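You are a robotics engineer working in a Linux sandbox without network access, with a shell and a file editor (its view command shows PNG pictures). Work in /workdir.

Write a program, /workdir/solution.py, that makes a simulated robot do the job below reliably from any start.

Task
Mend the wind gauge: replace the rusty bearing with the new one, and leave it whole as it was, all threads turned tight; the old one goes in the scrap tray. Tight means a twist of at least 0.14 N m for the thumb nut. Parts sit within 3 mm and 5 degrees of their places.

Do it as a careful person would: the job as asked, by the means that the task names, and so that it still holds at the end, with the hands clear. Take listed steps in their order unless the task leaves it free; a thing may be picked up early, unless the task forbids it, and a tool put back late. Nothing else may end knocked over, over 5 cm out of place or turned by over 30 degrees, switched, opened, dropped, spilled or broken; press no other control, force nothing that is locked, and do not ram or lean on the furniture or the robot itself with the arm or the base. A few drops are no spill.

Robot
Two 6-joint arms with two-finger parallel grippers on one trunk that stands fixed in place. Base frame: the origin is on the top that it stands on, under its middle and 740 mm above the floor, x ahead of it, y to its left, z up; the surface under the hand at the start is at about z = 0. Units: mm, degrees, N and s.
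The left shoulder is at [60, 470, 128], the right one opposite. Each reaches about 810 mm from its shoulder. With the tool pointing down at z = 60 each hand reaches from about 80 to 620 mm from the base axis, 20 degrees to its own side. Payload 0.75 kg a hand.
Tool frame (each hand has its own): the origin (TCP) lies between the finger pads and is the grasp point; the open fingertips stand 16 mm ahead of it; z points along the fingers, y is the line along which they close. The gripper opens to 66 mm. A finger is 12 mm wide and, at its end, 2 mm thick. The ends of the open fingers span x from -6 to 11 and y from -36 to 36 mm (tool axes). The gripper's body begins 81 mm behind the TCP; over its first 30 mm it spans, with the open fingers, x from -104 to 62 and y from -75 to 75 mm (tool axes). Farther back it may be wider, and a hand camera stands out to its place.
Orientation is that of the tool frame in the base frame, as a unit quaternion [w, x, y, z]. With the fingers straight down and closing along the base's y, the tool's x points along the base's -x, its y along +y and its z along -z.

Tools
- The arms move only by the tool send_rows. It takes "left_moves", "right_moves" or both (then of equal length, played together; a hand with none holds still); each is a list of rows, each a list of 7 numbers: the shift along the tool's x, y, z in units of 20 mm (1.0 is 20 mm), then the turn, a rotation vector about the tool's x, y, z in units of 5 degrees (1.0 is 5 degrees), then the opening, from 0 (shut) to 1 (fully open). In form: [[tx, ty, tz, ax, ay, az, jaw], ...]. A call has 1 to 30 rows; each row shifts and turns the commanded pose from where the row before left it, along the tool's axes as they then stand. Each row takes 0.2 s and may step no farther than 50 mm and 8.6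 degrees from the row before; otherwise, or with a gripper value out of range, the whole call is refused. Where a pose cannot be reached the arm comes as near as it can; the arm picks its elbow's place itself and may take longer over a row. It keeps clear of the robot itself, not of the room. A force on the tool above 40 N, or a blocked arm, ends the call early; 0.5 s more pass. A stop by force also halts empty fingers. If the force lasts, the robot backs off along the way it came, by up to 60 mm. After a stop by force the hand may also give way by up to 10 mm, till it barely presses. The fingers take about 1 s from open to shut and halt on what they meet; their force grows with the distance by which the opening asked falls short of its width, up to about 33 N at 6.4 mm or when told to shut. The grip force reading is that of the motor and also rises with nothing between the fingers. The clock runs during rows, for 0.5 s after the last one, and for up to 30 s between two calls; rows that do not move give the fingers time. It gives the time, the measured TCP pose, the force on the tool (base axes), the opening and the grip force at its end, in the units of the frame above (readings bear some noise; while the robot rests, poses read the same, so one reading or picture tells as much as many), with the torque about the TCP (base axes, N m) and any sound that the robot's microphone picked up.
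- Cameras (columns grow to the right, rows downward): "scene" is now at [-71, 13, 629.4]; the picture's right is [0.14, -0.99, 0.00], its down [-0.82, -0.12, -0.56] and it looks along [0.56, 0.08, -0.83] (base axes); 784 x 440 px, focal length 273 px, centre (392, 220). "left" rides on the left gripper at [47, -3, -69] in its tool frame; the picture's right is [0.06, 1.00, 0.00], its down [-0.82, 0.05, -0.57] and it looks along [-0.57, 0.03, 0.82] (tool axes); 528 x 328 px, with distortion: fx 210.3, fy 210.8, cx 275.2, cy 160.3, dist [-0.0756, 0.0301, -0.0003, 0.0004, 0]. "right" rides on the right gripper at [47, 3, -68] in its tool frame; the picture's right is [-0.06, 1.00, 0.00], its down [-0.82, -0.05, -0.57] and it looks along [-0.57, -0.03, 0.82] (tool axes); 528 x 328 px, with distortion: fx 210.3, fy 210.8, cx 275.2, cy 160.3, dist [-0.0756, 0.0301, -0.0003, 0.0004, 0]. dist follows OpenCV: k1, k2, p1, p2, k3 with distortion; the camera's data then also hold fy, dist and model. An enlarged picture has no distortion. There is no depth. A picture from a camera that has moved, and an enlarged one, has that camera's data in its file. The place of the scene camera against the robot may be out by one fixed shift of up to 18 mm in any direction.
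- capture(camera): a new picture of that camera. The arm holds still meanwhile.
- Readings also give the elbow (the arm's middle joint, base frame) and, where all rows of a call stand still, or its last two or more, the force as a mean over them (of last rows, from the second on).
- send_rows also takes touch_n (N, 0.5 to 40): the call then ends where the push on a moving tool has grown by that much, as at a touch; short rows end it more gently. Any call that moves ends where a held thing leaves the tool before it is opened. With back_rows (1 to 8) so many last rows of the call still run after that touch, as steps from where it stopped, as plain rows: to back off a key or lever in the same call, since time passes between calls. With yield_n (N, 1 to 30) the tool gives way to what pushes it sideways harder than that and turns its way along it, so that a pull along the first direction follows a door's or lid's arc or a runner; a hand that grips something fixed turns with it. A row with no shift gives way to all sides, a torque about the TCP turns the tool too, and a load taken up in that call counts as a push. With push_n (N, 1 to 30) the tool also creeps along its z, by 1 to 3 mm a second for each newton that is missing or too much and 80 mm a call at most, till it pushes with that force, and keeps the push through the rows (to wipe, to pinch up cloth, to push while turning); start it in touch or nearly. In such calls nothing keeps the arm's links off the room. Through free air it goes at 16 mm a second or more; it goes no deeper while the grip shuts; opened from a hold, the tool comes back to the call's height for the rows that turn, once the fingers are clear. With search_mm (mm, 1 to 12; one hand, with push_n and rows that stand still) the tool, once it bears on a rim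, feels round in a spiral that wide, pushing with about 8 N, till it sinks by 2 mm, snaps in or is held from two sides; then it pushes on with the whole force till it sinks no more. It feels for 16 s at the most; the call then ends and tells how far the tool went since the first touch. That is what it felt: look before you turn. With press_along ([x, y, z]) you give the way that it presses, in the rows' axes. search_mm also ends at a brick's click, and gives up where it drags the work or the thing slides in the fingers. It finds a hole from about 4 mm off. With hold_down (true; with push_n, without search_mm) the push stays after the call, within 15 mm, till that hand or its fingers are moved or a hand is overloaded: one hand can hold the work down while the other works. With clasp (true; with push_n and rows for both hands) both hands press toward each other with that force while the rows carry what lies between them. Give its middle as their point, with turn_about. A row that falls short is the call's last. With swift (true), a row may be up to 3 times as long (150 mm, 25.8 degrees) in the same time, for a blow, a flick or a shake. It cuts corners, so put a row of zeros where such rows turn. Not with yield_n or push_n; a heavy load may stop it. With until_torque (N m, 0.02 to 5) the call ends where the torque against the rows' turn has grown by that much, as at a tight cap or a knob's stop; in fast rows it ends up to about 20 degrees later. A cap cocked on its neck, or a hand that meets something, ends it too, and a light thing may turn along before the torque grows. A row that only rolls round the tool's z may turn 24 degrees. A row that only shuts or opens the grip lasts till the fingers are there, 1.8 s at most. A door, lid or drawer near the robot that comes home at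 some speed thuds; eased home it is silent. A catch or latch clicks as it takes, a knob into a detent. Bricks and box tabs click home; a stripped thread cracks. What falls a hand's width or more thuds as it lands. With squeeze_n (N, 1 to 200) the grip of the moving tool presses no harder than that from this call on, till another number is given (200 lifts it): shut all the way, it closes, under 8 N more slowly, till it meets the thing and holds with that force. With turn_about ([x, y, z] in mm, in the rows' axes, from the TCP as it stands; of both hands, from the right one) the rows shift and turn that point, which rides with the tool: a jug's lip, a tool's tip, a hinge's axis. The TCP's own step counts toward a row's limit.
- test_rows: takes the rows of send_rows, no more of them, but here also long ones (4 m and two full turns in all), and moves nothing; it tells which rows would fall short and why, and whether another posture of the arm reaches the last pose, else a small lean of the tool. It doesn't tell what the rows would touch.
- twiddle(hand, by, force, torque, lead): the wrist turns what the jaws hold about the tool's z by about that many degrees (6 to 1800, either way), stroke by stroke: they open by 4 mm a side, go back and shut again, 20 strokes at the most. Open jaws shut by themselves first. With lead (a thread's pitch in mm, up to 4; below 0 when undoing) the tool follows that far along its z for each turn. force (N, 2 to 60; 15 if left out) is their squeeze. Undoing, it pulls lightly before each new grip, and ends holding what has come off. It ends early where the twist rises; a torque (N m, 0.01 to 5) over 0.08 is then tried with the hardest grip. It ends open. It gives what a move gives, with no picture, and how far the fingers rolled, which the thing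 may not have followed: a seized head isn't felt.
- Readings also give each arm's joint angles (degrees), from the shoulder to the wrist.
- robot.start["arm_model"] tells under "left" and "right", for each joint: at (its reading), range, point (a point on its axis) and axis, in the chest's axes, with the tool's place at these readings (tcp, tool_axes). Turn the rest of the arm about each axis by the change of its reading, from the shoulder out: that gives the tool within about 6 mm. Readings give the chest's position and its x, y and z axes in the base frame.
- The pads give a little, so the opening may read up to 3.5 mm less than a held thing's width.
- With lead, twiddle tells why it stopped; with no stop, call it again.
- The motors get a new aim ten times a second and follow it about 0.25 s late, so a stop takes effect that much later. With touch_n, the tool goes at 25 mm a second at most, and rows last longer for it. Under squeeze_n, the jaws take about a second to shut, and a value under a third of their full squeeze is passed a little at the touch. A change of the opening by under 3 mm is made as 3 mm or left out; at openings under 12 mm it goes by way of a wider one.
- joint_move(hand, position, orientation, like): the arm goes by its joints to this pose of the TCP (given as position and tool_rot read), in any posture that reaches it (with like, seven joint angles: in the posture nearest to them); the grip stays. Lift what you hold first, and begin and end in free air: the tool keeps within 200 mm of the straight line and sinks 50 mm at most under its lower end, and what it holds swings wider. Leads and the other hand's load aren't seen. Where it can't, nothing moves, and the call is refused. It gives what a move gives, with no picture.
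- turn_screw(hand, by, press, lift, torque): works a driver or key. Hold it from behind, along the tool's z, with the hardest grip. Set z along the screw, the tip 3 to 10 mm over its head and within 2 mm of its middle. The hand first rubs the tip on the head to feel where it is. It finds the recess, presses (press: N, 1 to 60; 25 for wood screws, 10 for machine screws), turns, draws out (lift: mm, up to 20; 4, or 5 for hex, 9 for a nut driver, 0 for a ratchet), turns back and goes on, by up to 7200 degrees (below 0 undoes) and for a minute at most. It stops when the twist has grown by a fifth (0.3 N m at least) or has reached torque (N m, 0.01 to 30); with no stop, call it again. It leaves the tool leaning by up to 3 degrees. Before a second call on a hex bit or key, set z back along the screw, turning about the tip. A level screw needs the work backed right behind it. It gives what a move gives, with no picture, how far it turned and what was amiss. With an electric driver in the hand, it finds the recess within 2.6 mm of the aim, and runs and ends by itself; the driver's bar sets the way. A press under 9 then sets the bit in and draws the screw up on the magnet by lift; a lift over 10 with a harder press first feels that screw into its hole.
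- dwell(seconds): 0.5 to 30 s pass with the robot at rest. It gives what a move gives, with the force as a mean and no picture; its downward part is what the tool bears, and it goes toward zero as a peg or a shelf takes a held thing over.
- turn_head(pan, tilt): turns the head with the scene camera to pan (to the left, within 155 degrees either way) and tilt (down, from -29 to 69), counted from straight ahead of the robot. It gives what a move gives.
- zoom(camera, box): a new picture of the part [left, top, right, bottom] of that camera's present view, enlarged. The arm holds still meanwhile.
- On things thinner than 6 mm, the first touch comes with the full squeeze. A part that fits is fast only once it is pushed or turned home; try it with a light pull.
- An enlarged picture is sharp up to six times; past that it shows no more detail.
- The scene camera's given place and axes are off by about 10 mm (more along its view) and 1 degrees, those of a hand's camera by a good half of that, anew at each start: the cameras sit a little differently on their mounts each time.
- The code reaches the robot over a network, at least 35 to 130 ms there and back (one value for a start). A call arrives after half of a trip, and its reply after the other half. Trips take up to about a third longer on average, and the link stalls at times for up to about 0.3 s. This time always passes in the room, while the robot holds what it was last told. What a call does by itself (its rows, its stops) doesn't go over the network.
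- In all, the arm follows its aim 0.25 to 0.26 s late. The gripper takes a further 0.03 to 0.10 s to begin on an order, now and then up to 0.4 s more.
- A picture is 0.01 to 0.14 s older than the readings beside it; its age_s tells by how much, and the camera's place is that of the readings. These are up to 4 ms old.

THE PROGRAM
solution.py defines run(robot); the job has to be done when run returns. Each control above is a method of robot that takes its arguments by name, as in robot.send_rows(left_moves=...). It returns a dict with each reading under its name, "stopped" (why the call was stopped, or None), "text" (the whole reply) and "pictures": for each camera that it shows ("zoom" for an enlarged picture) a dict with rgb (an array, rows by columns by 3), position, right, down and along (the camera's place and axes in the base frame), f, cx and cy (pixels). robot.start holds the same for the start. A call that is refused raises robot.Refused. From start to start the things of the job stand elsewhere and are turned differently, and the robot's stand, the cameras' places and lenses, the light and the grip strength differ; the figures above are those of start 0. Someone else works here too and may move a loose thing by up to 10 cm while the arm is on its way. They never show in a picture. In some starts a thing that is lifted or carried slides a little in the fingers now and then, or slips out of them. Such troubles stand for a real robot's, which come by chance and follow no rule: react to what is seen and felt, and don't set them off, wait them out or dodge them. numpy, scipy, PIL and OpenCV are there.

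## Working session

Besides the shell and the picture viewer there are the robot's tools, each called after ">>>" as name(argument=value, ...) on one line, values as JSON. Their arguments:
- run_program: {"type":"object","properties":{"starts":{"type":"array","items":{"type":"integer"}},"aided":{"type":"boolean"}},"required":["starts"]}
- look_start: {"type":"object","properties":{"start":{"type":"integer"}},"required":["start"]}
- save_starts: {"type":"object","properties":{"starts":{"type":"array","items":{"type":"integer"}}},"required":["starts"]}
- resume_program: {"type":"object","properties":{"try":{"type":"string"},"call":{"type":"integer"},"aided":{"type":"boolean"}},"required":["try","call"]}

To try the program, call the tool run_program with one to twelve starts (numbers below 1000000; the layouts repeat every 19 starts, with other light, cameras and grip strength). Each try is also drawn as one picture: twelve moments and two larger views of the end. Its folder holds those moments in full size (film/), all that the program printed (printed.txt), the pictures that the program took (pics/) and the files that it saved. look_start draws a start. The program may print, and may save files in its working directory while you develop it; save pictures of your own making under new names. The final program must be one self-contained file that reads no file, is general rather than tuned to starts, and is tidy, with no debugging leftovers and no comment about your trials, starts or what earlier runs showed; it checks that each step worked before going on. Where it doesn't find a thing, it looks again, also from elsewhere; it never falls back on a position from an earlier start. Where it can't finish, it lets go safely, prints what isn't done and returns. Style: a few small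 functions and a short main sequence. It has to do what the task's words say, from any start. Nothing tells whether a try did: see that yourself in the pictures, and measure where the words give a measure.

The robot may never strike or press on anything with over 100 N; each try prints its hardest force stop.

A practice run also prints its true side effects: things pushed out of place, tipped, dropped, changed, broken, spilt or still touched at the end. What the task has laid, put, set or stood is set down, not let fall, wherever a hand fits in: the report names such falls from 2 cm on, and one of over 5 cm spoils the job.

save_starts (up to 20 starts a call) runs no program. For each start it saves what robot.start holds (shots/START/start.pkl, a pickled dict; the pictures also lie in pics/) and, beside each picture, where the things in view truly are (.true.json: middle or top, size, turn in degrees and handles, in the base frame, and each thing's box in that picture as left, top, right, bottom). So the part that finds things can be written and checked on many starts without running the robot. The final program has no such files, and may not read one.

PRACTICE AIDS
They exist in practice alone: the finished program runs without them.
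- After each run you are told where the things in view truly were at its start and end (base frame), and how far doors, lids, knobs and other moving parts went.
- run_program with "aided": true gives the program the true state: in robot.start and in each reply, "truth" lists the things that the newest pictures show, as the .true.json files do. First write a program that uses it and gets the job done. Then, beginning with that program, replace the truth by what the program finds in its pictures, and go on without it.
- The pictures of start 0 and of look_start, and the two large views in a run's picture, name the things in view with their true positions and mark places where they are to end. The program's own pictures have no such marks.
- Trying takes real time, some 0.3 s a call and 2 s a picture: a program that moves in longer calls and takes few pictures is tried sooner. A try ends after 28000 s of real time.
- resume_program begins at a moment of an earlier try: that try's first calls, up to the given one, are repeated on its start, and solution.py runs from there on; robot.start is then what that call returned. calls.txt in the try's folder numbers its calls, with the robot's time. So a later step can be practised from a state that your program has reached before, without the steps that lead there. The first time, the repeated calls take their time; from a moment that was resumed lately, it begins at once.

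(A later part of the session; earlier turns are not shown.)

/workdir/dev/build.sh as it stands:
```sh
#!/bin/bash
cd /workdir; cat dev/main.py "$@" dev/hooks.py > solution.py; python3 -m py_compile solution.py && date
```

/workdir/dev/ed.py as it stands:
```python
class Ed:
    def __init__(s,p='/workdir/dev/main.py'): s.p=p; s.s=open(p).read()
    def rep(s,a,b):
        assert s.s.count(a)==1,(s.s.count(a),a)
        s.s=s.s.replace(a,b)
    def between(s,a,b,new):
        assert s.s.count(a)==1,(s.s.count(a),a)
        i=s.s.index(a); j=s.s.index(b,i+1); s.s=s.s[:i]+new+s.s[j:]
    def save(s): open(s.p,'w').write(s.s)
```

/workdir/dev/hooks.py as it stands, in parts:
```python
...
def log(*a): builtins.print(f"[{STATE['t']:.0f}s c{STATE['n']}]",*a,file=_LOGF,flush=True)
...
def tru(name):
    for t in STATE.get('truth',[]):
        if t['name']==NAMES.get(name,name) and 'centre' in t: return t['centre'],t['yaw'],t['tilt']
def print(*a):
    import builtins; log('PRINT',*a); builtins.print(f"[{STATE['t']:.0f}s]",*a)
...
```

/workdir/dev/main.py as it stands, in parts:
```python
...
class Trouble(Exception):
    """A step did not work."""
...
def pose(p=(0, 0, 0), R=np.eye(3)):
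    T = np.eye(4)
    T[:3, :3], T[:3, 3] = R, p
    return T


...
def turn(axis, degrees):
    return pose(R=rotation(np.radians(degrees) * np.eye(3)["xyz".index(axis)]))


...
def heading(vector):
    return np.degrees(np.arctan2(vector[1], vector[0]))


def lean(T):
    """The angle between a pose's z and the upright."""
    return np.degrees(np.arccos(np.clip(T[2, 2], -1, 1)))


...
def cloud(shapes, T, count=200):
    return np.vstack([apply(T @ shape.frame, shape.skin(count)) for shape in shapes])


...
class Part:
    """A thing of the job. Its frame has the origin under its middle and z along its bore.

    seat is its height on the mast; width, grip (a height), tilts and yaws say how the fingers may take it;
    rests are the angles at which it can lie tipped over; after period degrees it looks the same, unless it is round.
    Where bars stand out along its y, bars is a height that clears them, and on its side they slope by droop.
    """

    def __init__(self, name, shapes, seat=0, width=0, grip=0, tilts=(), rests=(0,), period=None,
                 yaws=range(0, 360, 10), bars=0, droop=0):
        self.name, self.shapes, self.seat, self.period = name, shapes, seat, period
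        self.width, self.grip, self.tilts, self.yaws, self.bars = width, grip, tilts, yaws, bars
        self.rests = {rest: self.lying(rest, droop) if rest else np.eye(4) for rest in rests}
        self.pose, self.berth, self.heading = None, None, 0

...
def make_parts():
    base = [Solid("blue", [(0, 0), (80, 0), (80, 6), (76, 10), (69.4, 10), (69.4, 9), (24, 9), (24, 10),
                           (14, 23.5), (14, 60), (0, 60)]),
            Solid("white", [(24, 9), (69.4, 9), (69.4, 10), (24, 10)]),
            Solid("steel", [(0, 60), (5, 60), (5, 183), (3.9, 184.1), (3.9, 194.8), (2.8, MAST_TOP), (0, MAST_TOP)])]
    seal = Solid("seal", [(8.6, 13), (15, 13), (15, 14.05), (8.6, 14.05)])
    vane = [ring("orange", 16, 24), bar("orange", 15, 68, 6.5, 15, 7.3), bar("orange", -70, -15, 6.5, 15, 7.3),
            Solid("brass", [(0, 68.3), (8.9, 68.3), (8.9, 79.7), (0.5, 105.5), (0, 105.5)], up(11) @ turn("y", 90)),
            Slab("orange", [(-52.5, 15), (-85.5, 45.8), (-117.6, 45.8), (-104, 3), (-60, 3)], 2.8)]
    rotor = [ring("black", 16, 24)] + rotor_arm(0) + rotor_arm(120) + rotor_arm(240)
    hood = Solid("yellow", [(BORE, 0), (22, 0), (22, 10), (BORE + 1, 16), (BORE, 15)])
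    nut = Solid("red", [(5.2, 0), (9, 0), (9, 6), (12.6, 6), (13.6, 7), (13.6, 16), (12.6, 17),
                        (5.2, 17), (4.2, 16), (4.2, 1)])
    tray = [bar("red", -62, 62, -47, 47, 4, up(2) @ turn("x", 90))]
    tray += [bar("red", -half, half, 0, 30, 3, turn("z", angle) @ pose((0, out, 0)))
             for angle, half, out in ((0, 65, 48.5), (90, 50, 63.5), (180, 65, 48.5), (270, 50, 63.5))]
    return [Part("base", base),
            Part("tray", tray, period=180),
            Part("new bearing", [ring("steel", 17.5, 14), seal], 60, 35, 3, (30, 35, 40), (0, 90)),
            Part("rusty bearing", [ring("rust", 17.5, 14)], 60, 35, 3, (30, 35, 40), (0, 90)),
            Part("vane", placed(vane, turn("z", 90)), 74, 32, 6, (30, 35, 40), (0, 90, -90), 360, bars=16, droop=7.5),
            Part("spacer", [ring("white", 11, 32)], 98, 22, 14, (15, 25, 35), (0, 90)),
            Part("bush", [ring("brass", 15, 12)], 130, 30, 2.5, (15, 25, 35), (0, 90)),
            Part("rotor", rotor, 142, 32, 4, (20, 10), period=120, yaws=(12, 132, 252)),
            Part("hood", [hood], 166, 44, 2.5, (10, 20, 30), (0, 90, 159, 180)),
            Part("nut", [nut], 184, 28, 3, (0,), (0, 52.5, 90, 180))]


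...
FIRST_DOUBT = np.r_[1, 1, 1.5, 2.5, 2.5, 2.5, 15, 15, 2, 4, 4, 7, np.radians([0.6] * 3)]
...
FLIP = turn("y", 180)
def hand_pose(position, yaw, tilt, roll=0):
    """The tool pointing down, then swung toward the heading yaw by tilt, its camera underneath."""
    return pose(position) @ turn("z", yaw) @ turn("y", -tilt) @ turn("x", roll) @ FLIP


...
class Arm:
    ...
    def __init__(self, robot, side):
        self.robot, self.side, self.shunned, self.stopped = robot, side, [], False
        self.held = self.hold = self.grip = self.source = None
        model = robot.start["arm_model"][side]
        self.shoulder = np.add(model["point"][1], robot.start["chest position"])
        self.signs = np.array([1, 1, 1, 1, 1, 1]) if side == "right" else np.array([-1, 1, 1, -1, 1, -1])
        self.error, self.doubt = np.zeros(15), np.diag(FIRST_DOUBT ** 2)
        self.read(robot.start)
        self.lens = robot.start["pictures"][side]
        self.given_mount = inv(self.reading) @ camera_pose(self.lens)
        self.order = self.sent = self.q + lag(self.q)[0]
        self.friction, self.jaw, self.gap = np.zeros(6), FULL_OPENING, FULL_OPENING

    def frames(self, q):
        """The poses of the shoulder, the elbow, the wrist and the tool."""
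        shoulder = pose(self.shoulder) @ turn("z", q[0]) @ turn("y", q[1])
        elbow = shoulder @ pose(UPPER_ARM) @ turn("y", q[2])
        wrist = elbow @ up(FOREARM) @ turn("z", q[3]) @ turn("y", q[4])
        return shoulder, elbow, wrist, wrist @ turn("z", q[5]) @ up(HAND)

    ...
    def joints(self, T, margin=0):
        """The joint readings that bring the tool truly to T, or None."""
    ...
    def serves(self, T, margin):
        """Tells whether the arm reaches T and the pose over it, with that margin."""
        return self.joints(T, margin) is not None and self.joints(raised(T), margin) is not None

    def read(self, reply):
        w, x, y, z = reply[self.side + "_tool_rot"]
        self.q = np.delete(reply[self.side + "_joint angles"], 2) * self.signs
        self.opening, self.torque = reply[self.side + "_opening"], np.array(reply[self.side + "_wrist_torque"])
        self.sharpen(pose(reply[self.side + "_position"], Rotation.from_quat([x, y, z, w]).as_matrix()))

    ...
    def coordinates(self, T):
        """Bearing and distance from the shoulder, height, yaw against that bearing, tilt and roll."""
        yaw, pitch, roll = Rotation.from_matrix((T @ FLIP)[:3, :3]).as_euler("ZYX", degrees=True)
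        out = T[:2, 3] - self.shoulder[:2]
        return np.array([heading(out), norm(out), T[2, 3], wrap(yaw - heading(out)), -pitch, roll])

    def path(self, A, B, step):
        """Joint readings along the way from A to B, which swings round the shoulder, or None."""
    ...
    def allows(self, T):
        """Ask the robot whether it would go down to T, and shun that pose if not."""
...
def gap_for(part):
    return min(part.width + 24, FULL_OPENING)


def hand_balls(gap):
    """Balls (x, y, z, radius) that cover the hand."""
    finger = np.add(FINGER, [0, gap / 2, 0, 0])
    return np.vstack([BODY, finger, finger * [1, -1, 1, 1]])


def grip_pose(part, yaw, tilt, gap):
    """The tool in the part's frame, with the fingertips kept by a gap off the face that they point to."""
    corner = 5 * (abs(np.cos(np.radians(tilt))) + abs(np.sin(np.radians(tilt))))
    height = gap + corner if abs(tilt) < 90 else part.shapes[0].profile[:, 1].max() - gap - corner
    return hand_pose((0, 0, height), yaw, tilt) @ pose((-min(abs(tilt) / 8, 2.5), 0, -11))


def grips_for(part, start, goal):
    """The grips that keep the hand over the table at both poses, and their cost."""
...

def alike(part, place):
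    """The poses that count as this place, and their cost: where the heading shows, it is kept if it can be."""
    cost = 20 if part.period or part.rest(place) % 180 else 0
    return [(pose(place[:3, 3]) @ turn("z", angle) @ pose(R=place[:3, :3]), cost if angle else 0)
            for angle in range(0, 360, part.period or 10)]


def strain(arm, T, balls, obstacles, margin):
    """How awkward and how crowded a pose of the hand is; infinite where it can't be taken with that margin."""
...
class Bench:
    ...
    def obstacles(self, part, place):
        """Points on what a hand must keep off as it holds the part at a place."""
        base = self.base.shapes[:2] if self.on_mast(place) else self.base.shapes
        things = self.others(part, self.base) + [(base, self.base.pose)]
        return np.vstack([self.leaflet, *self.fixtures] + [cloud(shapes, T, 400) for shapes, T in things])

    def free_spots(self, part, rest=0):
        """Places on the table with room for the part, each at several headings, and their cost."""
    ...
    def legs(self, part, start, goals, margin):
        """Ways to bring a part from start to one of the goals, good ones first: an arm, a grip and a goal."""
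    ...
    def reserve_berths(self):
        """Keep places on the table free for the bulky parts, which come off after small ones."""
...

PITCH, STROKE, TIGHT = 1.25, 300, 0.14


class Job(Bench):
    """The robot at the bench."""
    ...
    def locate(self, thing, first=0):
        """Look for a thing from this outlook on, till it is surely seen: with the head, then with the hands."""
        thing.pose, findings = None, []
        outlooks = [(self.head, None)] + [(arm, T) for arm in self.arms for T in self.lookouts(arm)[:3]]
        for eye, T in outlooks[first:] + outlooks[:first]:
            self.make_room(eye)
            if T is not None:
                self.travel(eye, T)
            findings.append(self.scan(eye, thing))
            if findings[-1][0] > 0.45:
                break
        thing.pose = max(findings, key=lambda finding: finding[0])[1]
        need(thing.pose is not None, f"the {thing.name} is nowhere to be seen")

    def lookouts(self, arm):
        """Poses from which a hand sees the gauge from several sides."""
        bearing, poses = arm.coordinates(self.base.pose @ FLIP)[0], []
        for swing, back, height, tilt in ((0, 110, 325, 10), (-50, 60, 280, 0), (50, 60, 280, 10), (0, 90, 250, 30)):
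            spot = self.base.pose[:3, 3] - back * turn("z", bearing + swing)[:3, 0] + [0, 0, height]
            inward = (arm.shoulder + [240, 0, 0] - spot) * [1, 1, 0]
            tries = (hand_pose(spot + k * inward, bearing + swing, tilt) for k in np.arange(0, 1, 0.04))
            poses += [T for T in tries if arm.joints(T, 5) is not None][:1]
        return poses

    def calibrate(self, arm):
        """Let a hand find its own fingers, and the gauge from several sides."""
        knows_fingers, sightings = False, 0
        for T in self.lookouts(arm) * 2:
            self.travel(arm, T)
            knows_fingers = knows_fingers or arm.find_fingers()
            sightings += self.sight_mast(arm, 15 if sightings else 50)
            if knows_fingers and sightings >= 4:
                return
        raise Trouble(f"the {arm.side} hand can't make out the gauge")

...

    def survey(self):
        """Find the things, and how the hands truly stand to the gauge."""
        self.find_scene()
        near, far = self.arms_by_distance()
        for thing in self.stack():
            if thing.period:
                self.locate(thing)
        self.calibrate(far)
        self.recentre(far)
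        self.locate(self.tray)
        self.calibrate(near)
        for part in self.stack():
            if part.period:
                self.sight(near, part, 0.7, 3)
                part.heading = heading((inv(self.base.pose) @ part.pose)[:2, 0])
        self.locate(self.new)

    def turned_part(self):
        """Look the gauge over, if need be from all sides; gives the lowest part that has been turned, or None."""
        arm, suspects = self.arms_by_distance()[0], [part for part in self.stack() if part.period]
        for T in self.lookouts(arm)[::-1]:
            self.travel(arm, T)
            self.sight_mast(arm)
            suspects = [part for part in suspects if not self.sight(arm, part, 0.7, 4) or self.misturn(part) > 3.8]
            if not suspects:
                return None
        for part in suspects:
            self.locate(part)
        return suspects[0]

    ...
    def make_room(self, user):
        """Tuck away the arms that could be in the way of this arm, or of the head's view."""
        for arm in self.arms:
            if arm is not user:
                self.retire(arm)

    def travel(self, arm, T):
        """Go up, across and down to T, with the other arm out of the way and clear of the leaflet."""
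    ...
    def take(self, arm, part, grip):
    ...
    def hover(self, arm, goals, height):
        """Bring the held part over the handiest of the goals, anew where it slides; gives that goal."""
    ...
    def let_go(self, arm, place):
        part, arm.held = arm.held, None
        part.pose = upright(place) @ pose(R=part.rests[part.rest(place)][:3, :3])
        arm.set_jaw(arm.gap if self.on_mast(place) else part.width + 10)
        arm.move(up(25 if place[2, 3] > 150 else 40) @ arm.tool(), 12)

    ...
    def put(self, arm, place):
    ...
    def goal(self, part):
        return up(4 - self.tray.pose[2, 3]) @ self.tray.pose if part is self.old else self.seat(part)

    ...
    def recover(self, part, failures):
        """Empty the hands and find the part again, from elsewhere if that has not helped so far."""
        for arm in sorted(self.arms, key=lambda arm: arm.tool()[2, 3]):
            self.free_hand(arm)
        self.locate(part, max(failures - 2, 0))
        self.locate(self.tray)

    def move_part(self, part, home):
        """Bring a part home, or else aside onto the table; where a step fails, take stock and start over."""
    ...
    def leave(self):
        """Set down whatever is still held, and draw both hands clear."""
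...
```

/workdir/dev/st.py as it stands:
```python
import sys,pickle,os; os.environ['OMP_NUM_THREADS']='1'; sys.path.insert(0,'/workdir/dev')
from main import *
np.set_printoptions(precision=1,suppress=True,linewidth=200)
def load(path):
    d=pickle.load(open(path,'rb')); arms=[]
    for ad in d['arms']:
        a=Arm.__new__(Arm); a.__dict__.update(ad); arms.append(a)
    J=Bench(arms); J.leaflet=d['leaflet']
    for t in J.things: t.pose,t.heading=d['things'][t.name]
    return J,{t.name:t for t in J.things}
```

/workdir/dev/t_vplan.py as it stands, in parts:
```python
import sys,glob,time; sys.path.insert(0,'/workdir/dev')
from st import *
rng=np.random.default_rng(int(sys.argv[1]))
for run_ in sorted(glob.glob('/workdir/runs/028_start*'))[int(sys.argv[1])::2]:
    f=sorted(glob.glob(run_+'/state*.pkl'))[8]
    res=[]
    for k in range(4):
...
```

```bash
cd /workdir && cat > dev/t_vdbg.py <<'EOF'
import sys,glob,time; sys.path.insert(0,'/workdir/dev')
from st import *
for r,rest in (('3002',-90),('3030',90),('3026',-90)):
    f=sorted(glob.glob('/workdir/runs/028_start%s/state*.pkl'%r))[8]
    J,P=load(f); V=P['vane']; V.heading-=90; V.pose=V.pose@turn('z',-90)
    V.pose=pose(V.pose[:3,3]*[1,1,0])@turn('z',heading(V.pose[:2,0]))@V.rests[rest]
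    balls=hand_balls(gap_for(V)); here=cKDTree(np.vstack([J.obstacles(V,V.pose),cloud(V.shapes,V.pose)]))
    G=grips_for(V,V.pose,V.pose); spots=J.free_spots(V,rest); ups=J.free_spots(V,0)
    print(r,V.pose[:3,3],'bore',round(heading(V.pose[:2,2])),'grips',len(G),'spots',len(spots),len(ups))
    for arm in J.arms:
        print('  ',arm.side,[(round(180-lean(g)),round(strain(arm,V.pose@g,balls,here,1.3),1)) for g,_ in G if arm.serves(V.pose@g,1.3)])
    L=list(J.legs(V,V.pose,spots,1.3)); print('   relay legs',len(L),'headings',sorted({round(heading(l[2][:2,2])) for l in L}))
EOF
python3 dev/t_vdbg.py 2>&1 | sed 's/np.float64//g' | cut -c1-330
```

```text
3002 [430.2  56.1  16. ] bore 10 grips 20 spots 1349 1476
   left []
   right []
   relay legs 0 headings []
3030 [480.6 -95.1  16. ] bore 150 grips 20 spots 1358 1458
   left [(40, inf), (45, inf), (45, (17.3)), (40, (18.5))]
   right [(40, inf), (40, inf)]
   relay legs 928 headings [-160, -140, -120, -100, -20, 0, 20, 40, 60, 80, 100, 120, 140, 160, 180]
3026 [338.6 -27.   16. ] bore -10 grips 20 spots 1045 1158
   left []
   right []
   relay legs 0 headings []
```

```bash
cd /workdir && python3 - <<'EOF'
import sys
sys.path.insert(0,'dev')
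from ed import Ed
e=Ed()
e.between('''def grip_pose(part, yaw, tilt, gap):
''','''def alike(part, place):''','''def grip_pose(yaw, tilt, height):
    """The tool in a part's frame, with the fingertips reaching to that height and no farther."""
    corner = 5 * (abs(np.cos(np.radians(tilt))) + abs(np.sin(np.radians(tilt))))
    middle = height + corner if abs(tilt) < 90 else height - corner
    return hand_pose((0, 0, middle), yaw, tilt) @ pose((-min(abs(tilt) / 8, 2.5), 0, -11))


def grips_for(part, start, goal):
    """The grips that keep the hand over the table at both poses, and their cost."""
    if part.rest(start) or part.rest(goal):
        from_below, from_above = part.bars or (part.shapes[0].profile[:, 1].max() - part.grip, part.grip)
        grips = [grip_pose(yaw, tilt, from_above if abs(tilt) < 90 else from_below)
                 for yaw in (0, 180) for tilt in range(-150, 151, 5)]
        return [(grip, 0) for grip in grips if max(lean(start @ grip @ FLIP), lean(goal @ grip @ FLIP)) < 53]
    tilts = part.tilts if max(start[2, 3], goal[2, 3]) > 30 else part.tilts + (20, 10, 0, 45, -20, 50, -35)
    return [(grip_pose(yaw, tilt, part.grip), 0.4 * rank) for rank, tilt in enumerate(tilts) for yaw in part.yaws]


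''')
e.rep("Where bars stand out along its y, bars is a height that clears them, and on its side they slope by droop.",
      "Where bars stand out along its y, they lie between these two heights, and slope by droop when it is on its side.")
e.rep("bars=0, droop=0):","bars=None, droop=0):")
e.rep('''(0, 90, -90), 360, bars=16, droop=7.5),''','''(0, 90, -90), 360,
                 bars=(5.5, 16), droop=7.5),''')
e.save()
EOF
awk 'length>120' dev/main.py; (timeout 500 python3 dev/t_vplan.py 0 & timeout 500 python3 dev/t_vplan.py 1; wait)
```

```text
3004 90:l50(2s) -90:l115-r40(7s) 90:l45(2s) 90:l45(2s)
3009 90:l70-l50(4s) 90:l65-l50(4s) 90:l65-l50(4s) 90:r50(2s)
3002 -90:l140-r50(7s) -90:l125-r45(7s) -90:l130-r45(7s) -90:l120-r40(6s)
3015 -90:r50(3s) 90:r125-r40(8s) -90:r50(3s) -90:r50(3s)
3007 -90:l110-r40(5s) -90:r120-r50(6s) 90:r50(2s) 90:l70-l50(4s)
3018 90:l50(1s) -90:r115-r45(4s) -90:r115-r45(4s) -90:r125-r50(5s)
3011 90:r60-r50(4s) -90:l135-l45(6s) 90:FAIL(3s) 90:FAIL(3s)
3023 90:l45(2s) -90:l115-r40(7s) 90:l50(2s) -90:l135-r40(7s)
3017 -90:l110-r40(6s) -90:l110-r40(6s) 90:r45(3s) -90:l115-r40(6s)
3030 -90:l140-l45(5s) 90:FAIL(3s) 90:FAIL(3s) -90:l135-l45(5s)
3021 -90:l130-r40(7s) 90:l45(2s) -90:l110-r40(7s) -90:l130-r40(7s)
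3026 -90:r120-r50(6s) -90:r120-r50(6s) 90:r50(2s) -90:l110-r40(5s)
```

```bash
cd /workdir && cat > dev/p6.py <<'EOF'

# probe: the test lays the vane on its side, the program has to stand it up again
def run(robot):
    import itertools
    rng=np.random.default_rng(int(abs(sum(robot.start['left_position']))*10))
    J=Job(robot); P={p.name:p for p in J.parts}; V=P['vane']
    rec0=Job.recover
    def rec(J,part,f):
        rec0(J,part,f); log('FOUND',part.name,part.pose[:3,3],'rest',part.rest(part.pose),'truth',tru(part.name))
    Job.recover=rec
    def first(goals,ok=lambda l:True):
        for l in itertools.islice(filter(ok,J.legs(V,V.pose,goals,2.5)),12):
            J.make_room(l[0])
            if l[0].allows(V.pose@l[1]) and l[0].allows(l[2]@l[1]): return l
    def lay(l,drop):
        arm,grip,place=l; log('LAY',arm.side,round(180-lean(grip)),place[:3,3],V.rest(place))
        try:
            J.take(arm,V,grip)
            if drop: g=J.hover(arm,[(place,0)],25); J.let_go(arm,g)
            else: J.put(arm,place)
        except Trouble as t: print('lay trouble',t)
        J.recover(V,0)
    try:
        J.survey(); J.reserve_berths()
        for p in J.parts[:1:-1]: J.move_part(p,False)
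        side=int(rng.choice([90,-90]))
        for k in range(2):
            l=first(J.free_spots(V,side)) or first(J.free_spots(V,-side))
            if l is None: print('no tipping leg'); break
            side=-V.rest(l[2]); lay(l,True)
            if k and V.rest(V.pose):
                far=[(s,c) for s,c in J.free_spots(V,V.rest(V.pose)) if s[0,3]>370 and s[0,2]>0.5]
                l=first(far) if far else None
                if l: lay(l,False)
            J.move_part(V,bool(k))
        print('probe ok')
    except Trouble as t: print('probe gave up',t)
    finally: J.leave()
EOF
dev/build.sh dev/p6.py
```

```text
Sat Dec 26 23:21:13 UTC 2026
```

>>> run_program(starts=[6200,6203,6206,6209,6211], aided=true)

```text
start 6200: the program ran to its end; ended at 388 s after 228 calls; force stops 0; side effects: none; picture: runs/034_start6200/film.png
truly, at the start (base frame, mm): new bearing middle [394.0, 121.0, 7.0], turned 10.0 degrees; wind vane middle [226.0, 166.0, 97.0], turned -90.0 degrees; long spacer middle [226.0, 160.0, 114.0], turned -90.0 degrees; brass bush middle [226.0, 160.0, 136.0], turned -90.0 degrees; cup rotor middle [224.0, 145.0, 162.0], turned -90.0 degrees; rain hood middle [226.0, 160.0, 174.0], turned -90.0 degrees; thumb nut middle [226.0, 160.0, 192.0], turned -90.0 degrees; rusty bearing middle [226.0, 160.0, 67.0], turned -90.0 degrees; scrap tray top [176.0, -170.0, 4.0], turned -90.0 degrees; leaflet middle [505.0, 444.0, 133.0], turned -86.0 degrees
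truly, at the end (base frame, mm): new bearing middle [394.0, 121.0, 7.0], turned 10.0 degrees; wind vane middle [294.0, -56.0, 23.0], turned -89.0 degrees; long spacer middle [144.0, 0.0, 16.0], turned -130.0 degrees; brass bush middle [144.0, 269.0, 6.0], turned -95.0 degrees; cup rotor middle [299.0, 348.0, 20.0], turned -57.0 degrees; rain hood middle [383.0, 0.0, 8.0], turned -121.0 degrees; thumb nut middle [235.0, -1.0, 9.0], turned 21.0 degrees; rusty bearing middle [226.0, 160.0, 67.0], turned -90.0 degrees; scrap tray top [176.0, -170.0, 4.0], turned -90.0 degrees; leaflet middle [505.0, 444.0, 133.0], turned -86.0 degrees
[373s] no tipping leg
[373s] probe ok

start 6203: the program ran to its end; ended at 924 s after 522 calls; force stops 0; side effects: none; picture: runs/034_start6203/film.png
truly, at the start (base frame, mm): new bearing middle [142.0, 289.0, 7.0], turned 145.0 degrees; wind vane middle [326.0, -34.0, 97.0], turned -90.0 degrees; long spacer middle [326.0, -40.0, 114.0], turned -90.0 degrees; brass bush middle [326.0, -40.0, 136.0], turned -90.0 degrees; cup rotor middle [324.0, -55.0, 162.0], turned -90.0 degrees; rain hood middle [326.0, -40.0, 174.0], turned -90.0 degrees; thumb nut middle [326.0, -40.0, 192.0], turned -90.0 degrees; rusty bearing middle [326.0, -40.0, 67.0], turned -90.0 degrees; scrap tray top [276.0, -370.0, 4.0], turned -90.0 degrees; leaflet middle [510.0, 403.0, 133.0], turned -81.0 degrees; scrap tray middle [276.0, -370.0, 15.0], turned -90.0 degrees
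truly, at the end (base frame, mm): new bearing middle [142.0, 289.0, 7.0], turned 145.0 degrees; wind vane middle [326.0, -33.0, 97.0], turned -90.0 degrees; long spacer middle [389.0, -179.0, 16.0], turned -70.0 degrees; brass bush middle [209.0, -211.0, 6.0], turned -81.0 degrees; cup rotor middle [440.0, -372.0, 20.0], turned -117.0 degrees; rain hood middle [299.0, -209.0, 8.0], turned -141.0 degrees; thumb nut middle [179.0, -121.0, 9.0], turned 4.0 degrees; rusty bearing middle [326.0, -40.0, 67.0], turned -90.0 degrees; scrap tray top [276.0, -370.0, 4.0], turned -90.0 degrees; scrap tray middle [276.0, -370.0, 15.0], turned -90.0 degrees; leaflet middle [510.0, 403.0, 133.0], turned -81.0 degrees
[483s] Starting over: the fingers missed the vane.
[667s] lay trouble the left hand has come down on something
[707s] Starting over: the right hand has come down on something.
[913s] probe ok

start 6206: the program ran to its end; ended at 923 s after 501 calls; force stops 0; side effects: none; picture: runs/034_start6206/film.png
truly, at the start (base frame, mm): new bearing middle [273.0, 246.0, 7.0], turned -125.0 degrees; wind vane middle [276.0, 116.0, 97.0], turned -90.0 degrees; long spacer middle [276.0, 110.0, 114.0], turned -90.0 degrees; brass bush middle [276.0, 110.0, 136.0], turned -90.0 degrees; cup rotor middle [274.0, 95.0, 162.0], turned -90.0 degrees; rain hood middle [276.0, 110.0, 174.0], turned -90.0 degrees; thumb nut middle [276.0, 110.0, 192.0], turned -90.0 degrees; rusty bearing middle [276.0, 110.0, 67.0], turned -90.0 degrees; scrap tray top [226.0, -220.0, 4.0], turned -90.0 degrees; scrap tray middle [226.0, -220.0, 15.0], turned -90.0 degrees; leaflet middle [420.0, 543.0, 133.0], turned -86.0 degrees
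truly, at the end (base frame, mm): new bearing middle [273.0, 246.0, 7.0], turned -125.0 degrees; wind vane middle [276.0, 116.0, 97.0], turned -90.0 degrees; long spacer middle [383.0, 198.0, 16.0], turned -50.0 degrees; brass bush middle [141.0, 115.0, 6.0], turned -150.0 degrees; cup rotor middle [483.0, 157.0, 20.0], turned -22.0 degrees; rain hood middle [169.0, 24.0, 8.0], turned -130.0 degrees; thumb nut middle [143.0, 205.0, 9.0], turned -25.0 degrees; rusty bearing middle [276.0, 110.0, 67.0], turned -90.0 degrees; scrap tray top [226.0, -220.0, 4.0], turned -90.0 degrees; leaflet middle [420.0, 543.0, 133.0], turned -86.0 degrees; scrap tray middle [226.0, -220.0, 15.0], turned -90.0 degrees
[910s] probe ok

start 6209: the program ran to its end; ended at 41 s after 22 calls; force stops 0; side effects: none; picture: runs/034_start6209/film.png
truly, at the start (base frame, mm): new bearing middle [139.0, 344.0, 7.0], turned -160.0 degrees; wind vane middle [276.0, 116.0, 97.0], turned -90.0 degrees; long spacer middle [276.0, 110.0, 114.0], turned -90.0 degrees; brass bush middle [276.0, 110.0, 136.0], turned -90.0 degrees; cup rotor middle [274.0, 95.0, 162.0], turned -90.0 degrees; rain hood middle [276.0, 110.0, 174.0], turned -90.0 degrees; thumb nut middle [276.0, 110.0, 192.0], turned -90.0 degrees; rusty bearing middle [276.0, 110.0, 67.0], turned -90.0 degrees; scrap tray top [226.0, -220.0, 4.0], turned -90.0 degrees; leaflet middle [515.0, 467.0, 133.0], turned -79.0 degrees; scrap tray middle [226.0, -220.0, 15.0], turned -90.0 degrees
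truly, at the end (base frame, mm): new bearing middle [139.0, 344.0, 7.0], turned -160.0 degrees; wind vane middle [276.0, 116.0, 97.0], turned -90.0 degrees; long spacer middle [276.0, 110.0, 114.0], turned -90.0 degrees; brass bush middle [276.0, 110.0, 136.0], turned -90.0 degrees; cup rotor middle [274.0, 95.0, 162.0], turned -90.0 degrees; rain hood middle [276.0, 110.0, 174.0], turned -90.0 degrees; thumb nut middle [276.0, 110.0, 192.0], turned -90.0 degrees; rusty bearing middle [276.0, 110.0, 67.0], turned -90.0 degrees; scrap tray top [226.0, -220.0, 4.0], turned -90.0 degrees; leaflet middle [515.0, 467.0, 133.0], turned -79.0 degrees; scrap tray middle [226.0, -220.0, 15.0], turned -90.0 degrees
[29s] probe gave up the right arm can't reach [296. -45. 280.]

start 6211: the program ran to its end; ended at 897 s after 550 calls; force stops 0; side effects: none; picture: runs/034_start6211/film.png
truly, at the start (base frame, mm): new bearing middle [181.0, 255.0, 7.0], turned -31.0 degrees; wind vane middle [276.0, 116.0, 97.0], turned -90.0 degrees; long spacer middle [276.0, 110.0, 114.0], turned -90.0 degrees; brass bush middle [276.0, 110.0, 136.0], turned -90.0 degrees; cup rotor middle [274.0, 95.0, 162.0], turned -90.0 degrees; rain hood middle [276.0, 110.0, 174.0], turned -90.0 degrees; thumb nut middle [276.0, 110.0, 192.0], turned -90.0 degrees; rusty bearing middle [276.0, 110.0, 67.0], turned -90.0 degrees; scrap tray top [226.0, -220.0, 4.0], turned -90.0 degrees; leaflet middle [506.0, 390.0, 133.0], turned -91.0 degrees; scrap tray middle [226.0, -220.0, 15.0], turned -90.0 degrees
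truly, at the end (base frame, mm): new bearing middle [181.0, 255.0, 7.0], turned -31.0 degrees; wind vane middle [276.0, 116.0, 97.0], turned -90.0 degrees; long spacer middle [391.0, 33.0, 16.0], turned -70.0 degrees; brass bush middle [181.0, 7.0, 6.0], turned -171.0 degrees; cup rotor middle [309.0, 351.0, 20.0], turned -61.0 degrees; rain hood middle [122.0, 159.0, 8.0], turned -171.0 degrees; thumb nut middle [273.0, 274.0, 9.0], turned -6.0 degrees; rusty bearing middle [276.0, 110.0, 67.0], turned -90.0 degrees; scrap tray top [226.0, -220.0, 4.0], turned -90.0 degrees; leaflet middle [506.0, 390.0, 133.0], turned -91.0 degrees; scrap tray middle [226.0, -220.0, 15.0], turned -90.0 degrees
[370s] Starting over: the vane slipped out.
[886s] probe ok
```

```bash
cd /workdir && cp dev/main_v7.py solution.py; sed -E 's/ +/ /g' runs/034_start6209/log.txt | tail -12 | cut -c1-160; for s in 6203 6206 6211; do echo "== $s"; grep -E "LAY|FOUND|PRINT|plan|done" runs/034_start$s/log.txt | sed -n '/done vane/,$p' | sed -E 's/ +/ /g; s/shunned [0-9]+ //; s/PRINT Starting over://; s/cpu.*//; s/\.[0-9]*//g' | cut -c1-120; done
```

```text
[23s c16] fit4 blue+white+steel+rust+orange+b q=0.78 c=0.74 d=[ 0.97 22.93 -3.18 1.03 3.19 -1.09] |z|=2.4
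[28s c17] move r [ 68.7 462.1 280. -49. 0. 0. ] miss [ 1.47 -0.12 0.32] 0.4deg F [ -7.4 -16.1 -11.1] o66.0 
[29s c18] move r [ 68.7 462.1 280. -49. 0. 0. ] miss [ 0.69 -0.05 -0.81] 0.4deg F [5.7 9. 3.9] o66.0 
[29s c19] fit5 blue+white+steel+rust+orange+b q=0.74 c=0.80 d=[ 0.97 -2.7 -0.06 -0.31 -0.21 -1.28] |z|=1.4
[29s c19] PRINT probe gave up the right arm can't reach [296. -45. 280.]
[29s c19] > free_hand right
[41s c22] > free_hand left
[41s c22] > free_hand right
[41s c22] > free_hand left
[41s c22] > free_hand right
[41s c22] > free_hand left
[41s c22] real 72.35082912445068 cpu 10.984586048
== 6203
[393s c245] done vane [ 470 -178 -0] 179 truth ([480, -171, 23], -90, 0)
[393s c247] LAY right 45 [130 7 16 ] -90
[448s c278] FOUND vane [134 -2 16] rest -90 truth ([166, -8, 15], -118, 90)
[448s c280] plan right tilt 65 [134 -2 16] -> [ 128 -274 16 ] rest -90->-90 
[483s c292]  the fingers missed the vane
[500s c301] FOUND vane [129 2 16] rest -90 truth ([162, -4, 15], -120, 90)
[500s c303] plan right tilt 50 [129 2 16] -> [140 -30 0] rest -90->0 
[572s c340] FOUND vane [138 -28 0 ] rest 0 truth ([144, -33, 23], 51, 0)
[572s c340] done vane [138 -28 0 ] -38 truth ([144, -33, 23], 51, 0)
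[572s c342] LAY right 45 [130 7 16 ] -90
[636s c376] FOUND vane [128 -3 16] rest -90 truth ([161, -8, 15], -115, 90)
[636s c378] LAY left 75 [374 79 16 ] -90
[667s c386] PRINT lay trouble the left hand has come down on something
[681s c394] FOUND vane [129 -2 16] rest -90 truth ([161, -7, 15], -115, 90)
[681s c396] plan right tilt 60 [129 -2 16] -> [ 481 -175 16 ] rest -90->-90 
[707s c404]  the right hand has come down on something
[721s c412] FOUND vane [128 -1 16] rest -90 truth ([161, -6, 15], -116, 90)
[721s c414] plan right tilt 65 [128 -1 16] -> [130 7 16 ] rest -90->-90 
[783s c444] FOUND vane [128 8 16] rest -90 truth ([159, -2, 15], -129, 90)
[783s c446] plan right tilt 40 [128 8 16] -> [140 -30 0] rest -90->0 
[850s c478] FOUND vane [135 -32 0] rest 0 truth ([141, -37, 23], 50, 0)
[850s c480] plan right tilt 30 [135 -32 0] -> [319 -38 74 ] rest 0->0 
[913s c519] done vane [320 -38 72] 179 truth ([326, -33, 97], -90, 0)
[913s c519] PRINT probe ok
== 6206
[382s c233] done vane [170 -60 0] 120 truth ([172, -64, 23], -151, 0)
[399s c239] LAY right 40 [ 370 -322 16 ] 90
[446s c272] FOUND vane [ 384 -329 16] rest 90 truth ([391, -357, 15], 42, 90)
[446s c274] plan right tilt 40 [ 384 -329 16] -> [380 -60 0] rest 90->0 
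[528s c310] FOUND vane [376 -62 0] rest 0 truth ([380, -71, 23], 169, 0)
[528s c310] done vane [376 -62 0] 79 truth ([380, -71, 23], 169, 0)
[528s c312] LAY left 45 [ 314 -100 16 ] -90
[620s c348] FOUND vane [ 321 -108 16] rest -90 truth ([318, -92, 15], -14, 90)
[620s c350] LAY right 115 [ 400 -187 16 ] -90
[683s c380] FOUND vane [ 401 -187 15] rest -90 truth ([411, -175, 15], -50, 90)
[683s c382] plan right tilt 115 [ 401 -187 15] -> [ 314 -100 16 ] rest -90->-90 
[746s c416] FOUND vane [ 312 -101 15 ] rest -90 truth ([316, -85, 15], -30, 90)
[746s c418] plan left tilt 45 [ 312 -101 15 ] -> [380 -30 0] rest -90->0 
[849s c458] FOUND vane [376 -33 0] rest 0 truth ([381, -41, 23], -170, 0)
[849s c460] plan right tilt 35 [376 -33 0] -> [277 118 74 ] rest 0->0 
[910s c498] done vane [277 118 72] -179 truth ([276, 116, 97], -90, 0)
[910s c498] PRINT probe ok
== 6211
[416s c262] done vane [199 -90 -0] 120 truth ([185, -82, 23], -150, 0)
[433s c268] LAY right 40 [ 370 -322 16 ] 90
[477s c292] FOUND vane [ 412 -333 16] rest 90 truth ([394, -350, 15], 33, 90)
[477s c294] plan right tilt 40 [ 412 -333 16] -> [ 470 -210 0] rest 90->0 
[536s c326] FOUND vane [ 482 -202 0] rest 0 truth ([458, -205, 23], 91, 0)
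[536s c326] done vane [ 482 -202 0] 1 truth ([458, -205, 23], 91, 0)
[536s c328] LAY right 40 [ 370 -322 16 ] 90
[588s c357] FOUND vane [ 400 -323 16] rest 90 truth ([384, -339, 15], 37, 90)
[588s c359] LAY right 40 [ 370 -322 16 ] 90
[651s c394] FOUND vane [ 387 -317 17] rest 90 truth ([377, -330, 15], 51, 90)
[651s c396] plan right tilt 45 [ 387 -317 17] -> [ 470 -330 0] rest 90->0 
[723s c428] FOUND vane [ 486 -323 1] rest 0 truth ([456, -323, 23], 31, 0)
[723s c430] plan right tilt 30 [ 486 -323 1] -> [ 410 -120 0] rest 0->0 
[767s c455] plan right tilt 30 [ 411 -119 0] -> [295 104 74 ] rest 0->0 
[845s c513] plan left tilt 30 [295 104 73] -> [295 104 74 ] rest 0->0 
[886s c547] done vane [294 105 74] -179 truth ([276, 116, 97], -90, 0)
[886s c547] PRINT probe ok
```

```bash
cd /workdir && grep -h "done vane" runs/028_start*/log.txt | grep -E " 97.0" | sed -E 's/.*done vane \[ *[-0-9.]+ +[-0-9.]+ +([0-9.]+).*/\1/' | tr '\n' ' '; grep -h "done vane" runs/032*/log.txt runs/034*/log.txt | grep -E " 97.0" | sed -E 's/.*done vane \[ *[-0-9.]+ +[-0-9.]+ +([0-9.]+).*/| \1/' | tr '\n' ' '; python3 - <<'EOF'
import sys
sys.path.insert(0,'dev')
from ed import Ed
e=Ed()
e.rep("bars=(5.5, 16)","bars=(5.5, 17)")
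e.rep('''        self.error, self.doubt = np.zeros(15), np.diag(FIRST_DOUBT ** 2)
        self.read(robot.start)
''','''        self.forget()
        self.read(robot.start)
''')
e.rep('''    def frames(self, q):
''','''    def forget(self):
        """Drop all that the camera has found of the arm's error."""
        self.error, self.doubt = np.zeros(15), np.diag(FIRST_DOUBT ** 2)

    def frames(self, q):
''')
e.rep('''PITCH, STROKE, TIGHT = 1.25, 300, 0.14
''','''PITCH, STROKE, TIGHT = 1.25, 300, 0.14
# Where a hand looks at the gauge from: its swing round the mast, its distance back, its height and its tilt.
OUTLOOKS = [(0, 110, 325, 10), (-50, 60, 280, 0), (50, 60, 280, 10), (0, 90, 250, 30)]
''')
e.rep('''        outlooks = [(self.head, None)] + [(arm, T) for arm in self.arms for T in self.lookouts(arm)[:3]]
        for eye, T in outlooks[first:] + outlooks[:first]:
            self.make_room(eye)
            if T is not None:
                self.travel(eye, T)
''','''        outlooks = [(self.head, None)] + [(arm, outlook) for arm in self.arms for outlook in OUTLOOKS[:3]]
        for eye, outlook in outlooks[first:] + outlooks[:first]:
            self.make_room(eye)
            if outlook:
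                self.face_gauge(eye, *outlook)
''')
e.between('''    def lookouts(self, arm):
''','''    def calibrate(self, arm):''','''    def face_gauge(self, arm, swing, back, height, tilt):
        """Bring a hand as near to this outlook as it comes."""
        yaw = arm.coordinates(self.base.pose @ FLIP)[0] + swing
        spot = self.base.pose[:3, 3] - back * turn("z", yaw)[:3, 0] + [0, 0, height]
        inward = (arm.shoulder + [240, 0, 0] - spot) * [1, 1, 0]
        for share in np.arange(0, 1, 0.04):
            T = hand_pose(spot + share * inward, yaw, tilt)
            if arm.joints(T, 5) is not None:
                return self.travel(arm, T)

''')
e.rep('''        for T in self.lookouts(arm) * 2:
            self.travel(arm, T)
''','''        for outlook in OUTLOOKS * 2:
            self.face_gauge(arm, *outlook)
''')
e.rep('''        for T in self.lookouts(arm)[::-1]:
            self.travel(arm, T)
''','''        for outlook in OUTLOOKS[::-1]:
            self.face_gauge(arm, *outlook)
''')
e.rep('''    def survey(self):
        """Find the things, and how the hands truly stand to the gauge."""
''','''    def find_all(self):
        """Find the things, and how the hands truly stand to the gauge."""
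''')
e.rep('''    def turned_part(self):
''','''    def survey(self):
        """Find all that the job needs; where that fails, forget it and begin afresh."""
        for _ in range(3):
            try:
                return self.find_all()
            except Trouble as trouble:
                print(f"Looking again: {trouble}.")
                for arm in self.arms:
                    arm.forget()
                for thing in self.things:
                    thing.pose = None
        raise Trouble("the bench can't be made out")

    def turned_part(self):
''')
e.save()
EOF
echo; grep -n "lookouts" dev/main.py; awk 'length>120' dev/main.py
cat > dev/p7.py <<'EOF'

# probe: the first survey is made to fail near its end, to exercise the fresh start
_lo=Job.locate
def _lo2(J,thing,*a):
    if thing is J.new and not STATE.get('once'):
        STATE['once']=1; raise Trouble('test')
    return _lo(J,thing,*a)
Job.locate=_lo2
EOF
dev/build.sh dev/p7.py
```

```text
73.51 73.54 73.57 73.86 72.94 73.63 73.17 73.67 73.28 73.47 74.09 72.86 | 73.38 | 73.58 | 72.63 | 72.64 | 74.18 
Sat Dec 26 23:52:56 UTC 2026
```

>>> run_program(starts=[6209,7016], aided=true)

```text
start 6209: the program ran to its end; ended at 1112 s after 708 calls; force stops 0; side effects: none; picture: runs/035_start6209/film.png
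truly, at the start (base frame, mm): new bearing middle [139.0, 344.0, 7.0], turned -160.0 degrees; wind vane middle [276.0, 116.0, 97.0], turned -90.0 degrees; long spacer middle [276.0, 110.0, 114.0], turned -90.0 degrees; brass bush middle [276.0, 110.0, 136.0], turned -90.0 degrees; cup rotor middle [274.0, 95.0, 162.0], turned -90.0 degrees; rain hood middle [276.0, 110.0, 174.0], turned -90.0 degrees; thumb nut middle [276.0, 110.0, 192.0], turned -90.0 degrees; rusty bearing middle [276.0, 110.0, 67.0], turned -90.0 degrees; scrap tray top [226.0, -220.0, 4.0], turned -90.0 degrees; leaflet middle [515.0, 467.0, 133.0], turned -79.0 degrees; scrap tray middle [226.0, -220.0, 15.0], turned -90.0 degrees
truly, at the end (base frame, mm): new bearing middle [276.0, 110.0, 67.0], turned -20.0 degrees; wind vane middle [276.0, 116.0, 97.0], turned -90.0 degrees; long spacer middle [276.0, 110.0, 114.0], turned -72.0 degrees; brass bush middle [276.0, 110.0, 136.0], turned -85.0 degrees; cup rotor middle [274.0, 94.0, 162.0], turned -90.0 degrees; rain hood middle [276.0, 110.0, 174.0], turned -62.0 degrees; thumb nut middle [276.0, 110.0, 192.0], turned 114.0 degrees; rusty bearing middle [226.0, -223.0, 11.0], turned 24.0 degrees; scrap tray top [225.0, -223.0, 4.0], turned -90.0 degrees; leaflet middle [515.0, 467.0, 133.0], turned -79.0 degrees; scrap tray middle [225.0, -223.0, 15.0], turned -90.0 degrees
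[76s] Looking again: test.
[529s] Starting over: the left arm was stopped.
[746s] Starting over: the bush isn't where it was.
[1102s] The wind gauge is mended.

start 7016: the program ran to its end; ended at 1261 s after 787 calls; force stops 0; side effects: none; picture: runs/035_start7016/film.png
truly, at the start (base frame, mm): new bearing middle [57.0, 278.0, 7.0], turned -73.0 degrees; wind vane middle [226.0, 66.0, 97.0], turned -90.0 degrees; long spacer middle [226.0, 60.0, 114.0], turned -90.0 degrees; brass bush middle [226.0, 60.0, 136.0], turned -90.0 degrees; cup rotor middle [224.0, 45.0, 162.0], turned -90.0 degrees; rain hood middle [226.0, 60.0, 174.0], turned -90.0 degrees; thumb nut middle [226.0, 60.0, 192.0], turned -90.0 degrees; rusty bearing middle [226.0, 60.0, 67.0], turned -90.0 degrees; scrap tray top [176.0, -270.0, 4.0], turned -90.0 degrees; scrap tray middle [176.0, -270.0, 15.0], turned -90.0 degrees; leaflet middle [392.0, 515.0, 133.0], turned -93.0 degrees
truly, at the end (base frame, mm): new bearing middle [226.0, 60.0, 67.0], turned 17.0 degrees; wind vane middle [226.0, 66.0, 97.0], turned -90.0 degrees; long spacer middle [226.0, 60.0, 114.0], turned -89.0 degrees; brass bush middle [226.0, 60.0, 136.0], turned -83.0 degrees; cup rotor middle [223.0, 45.0, 162.0], turned -91.0 degrees; rain hood middle [226.0, 60.0, 174.0], turned -51.0 degrees; thumb nut middle [226.0, 60.0, 192.0], turned 124.0 degrees; rusty bearing middle [186.0, -268.0, 11.0], turned 3.0 degrees; scrap tray top [176.0, -270.0, 4.0], turned -90.0 degrees; leaflet middle [392.0, 515.0, 133.0], turned -93.0 degrees; scrap tray middle [176.0, -270.0, 15.0], turned -90.0 degrees
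[84s] Looking again: test.
[658s] Starting over: the vane slipped out.
[1250s] The wind gauge is mended.
```

```bash
cd /workdir && grep -E "plan|PRINT|done" runs/035_start7016/log.txt | sed -n '/vane slipped/,/done vane/p' | sed -E 's/ +/ /g; s/cpu.*//' | cut -c1-130; cp dev/main.py dev/main_v8.py; cp dev/main.py solution.py; grep -cE "truth|pickle|open\(" solution.py; wc -l solution.py; python3 -c "print([s%19 for s in range(8011,8023)])"
```

```text
[658s c393] PRINT Starting over: the vane slipped out.
[674s c410] plan right tilt 30 [327.43 -61.13 0.6 ] -> [224.73 66.76 74. ] shunned 0 rest 0->0 
[757s c457] plan left tilt 30 [224.74 66.55 73.43] -> [224.73 66.76 74. ] shunned 4 rest 0->0 
[810s c499] done vane [224.79 67.28 74.29] -179.9 truth ([226.0, 66.0, 97.0], -90.0, 0)
0
1468 solution.py
[12, 13, 14, 15, 16, 17, 18, 0, 1, 2, 3, 4]
```

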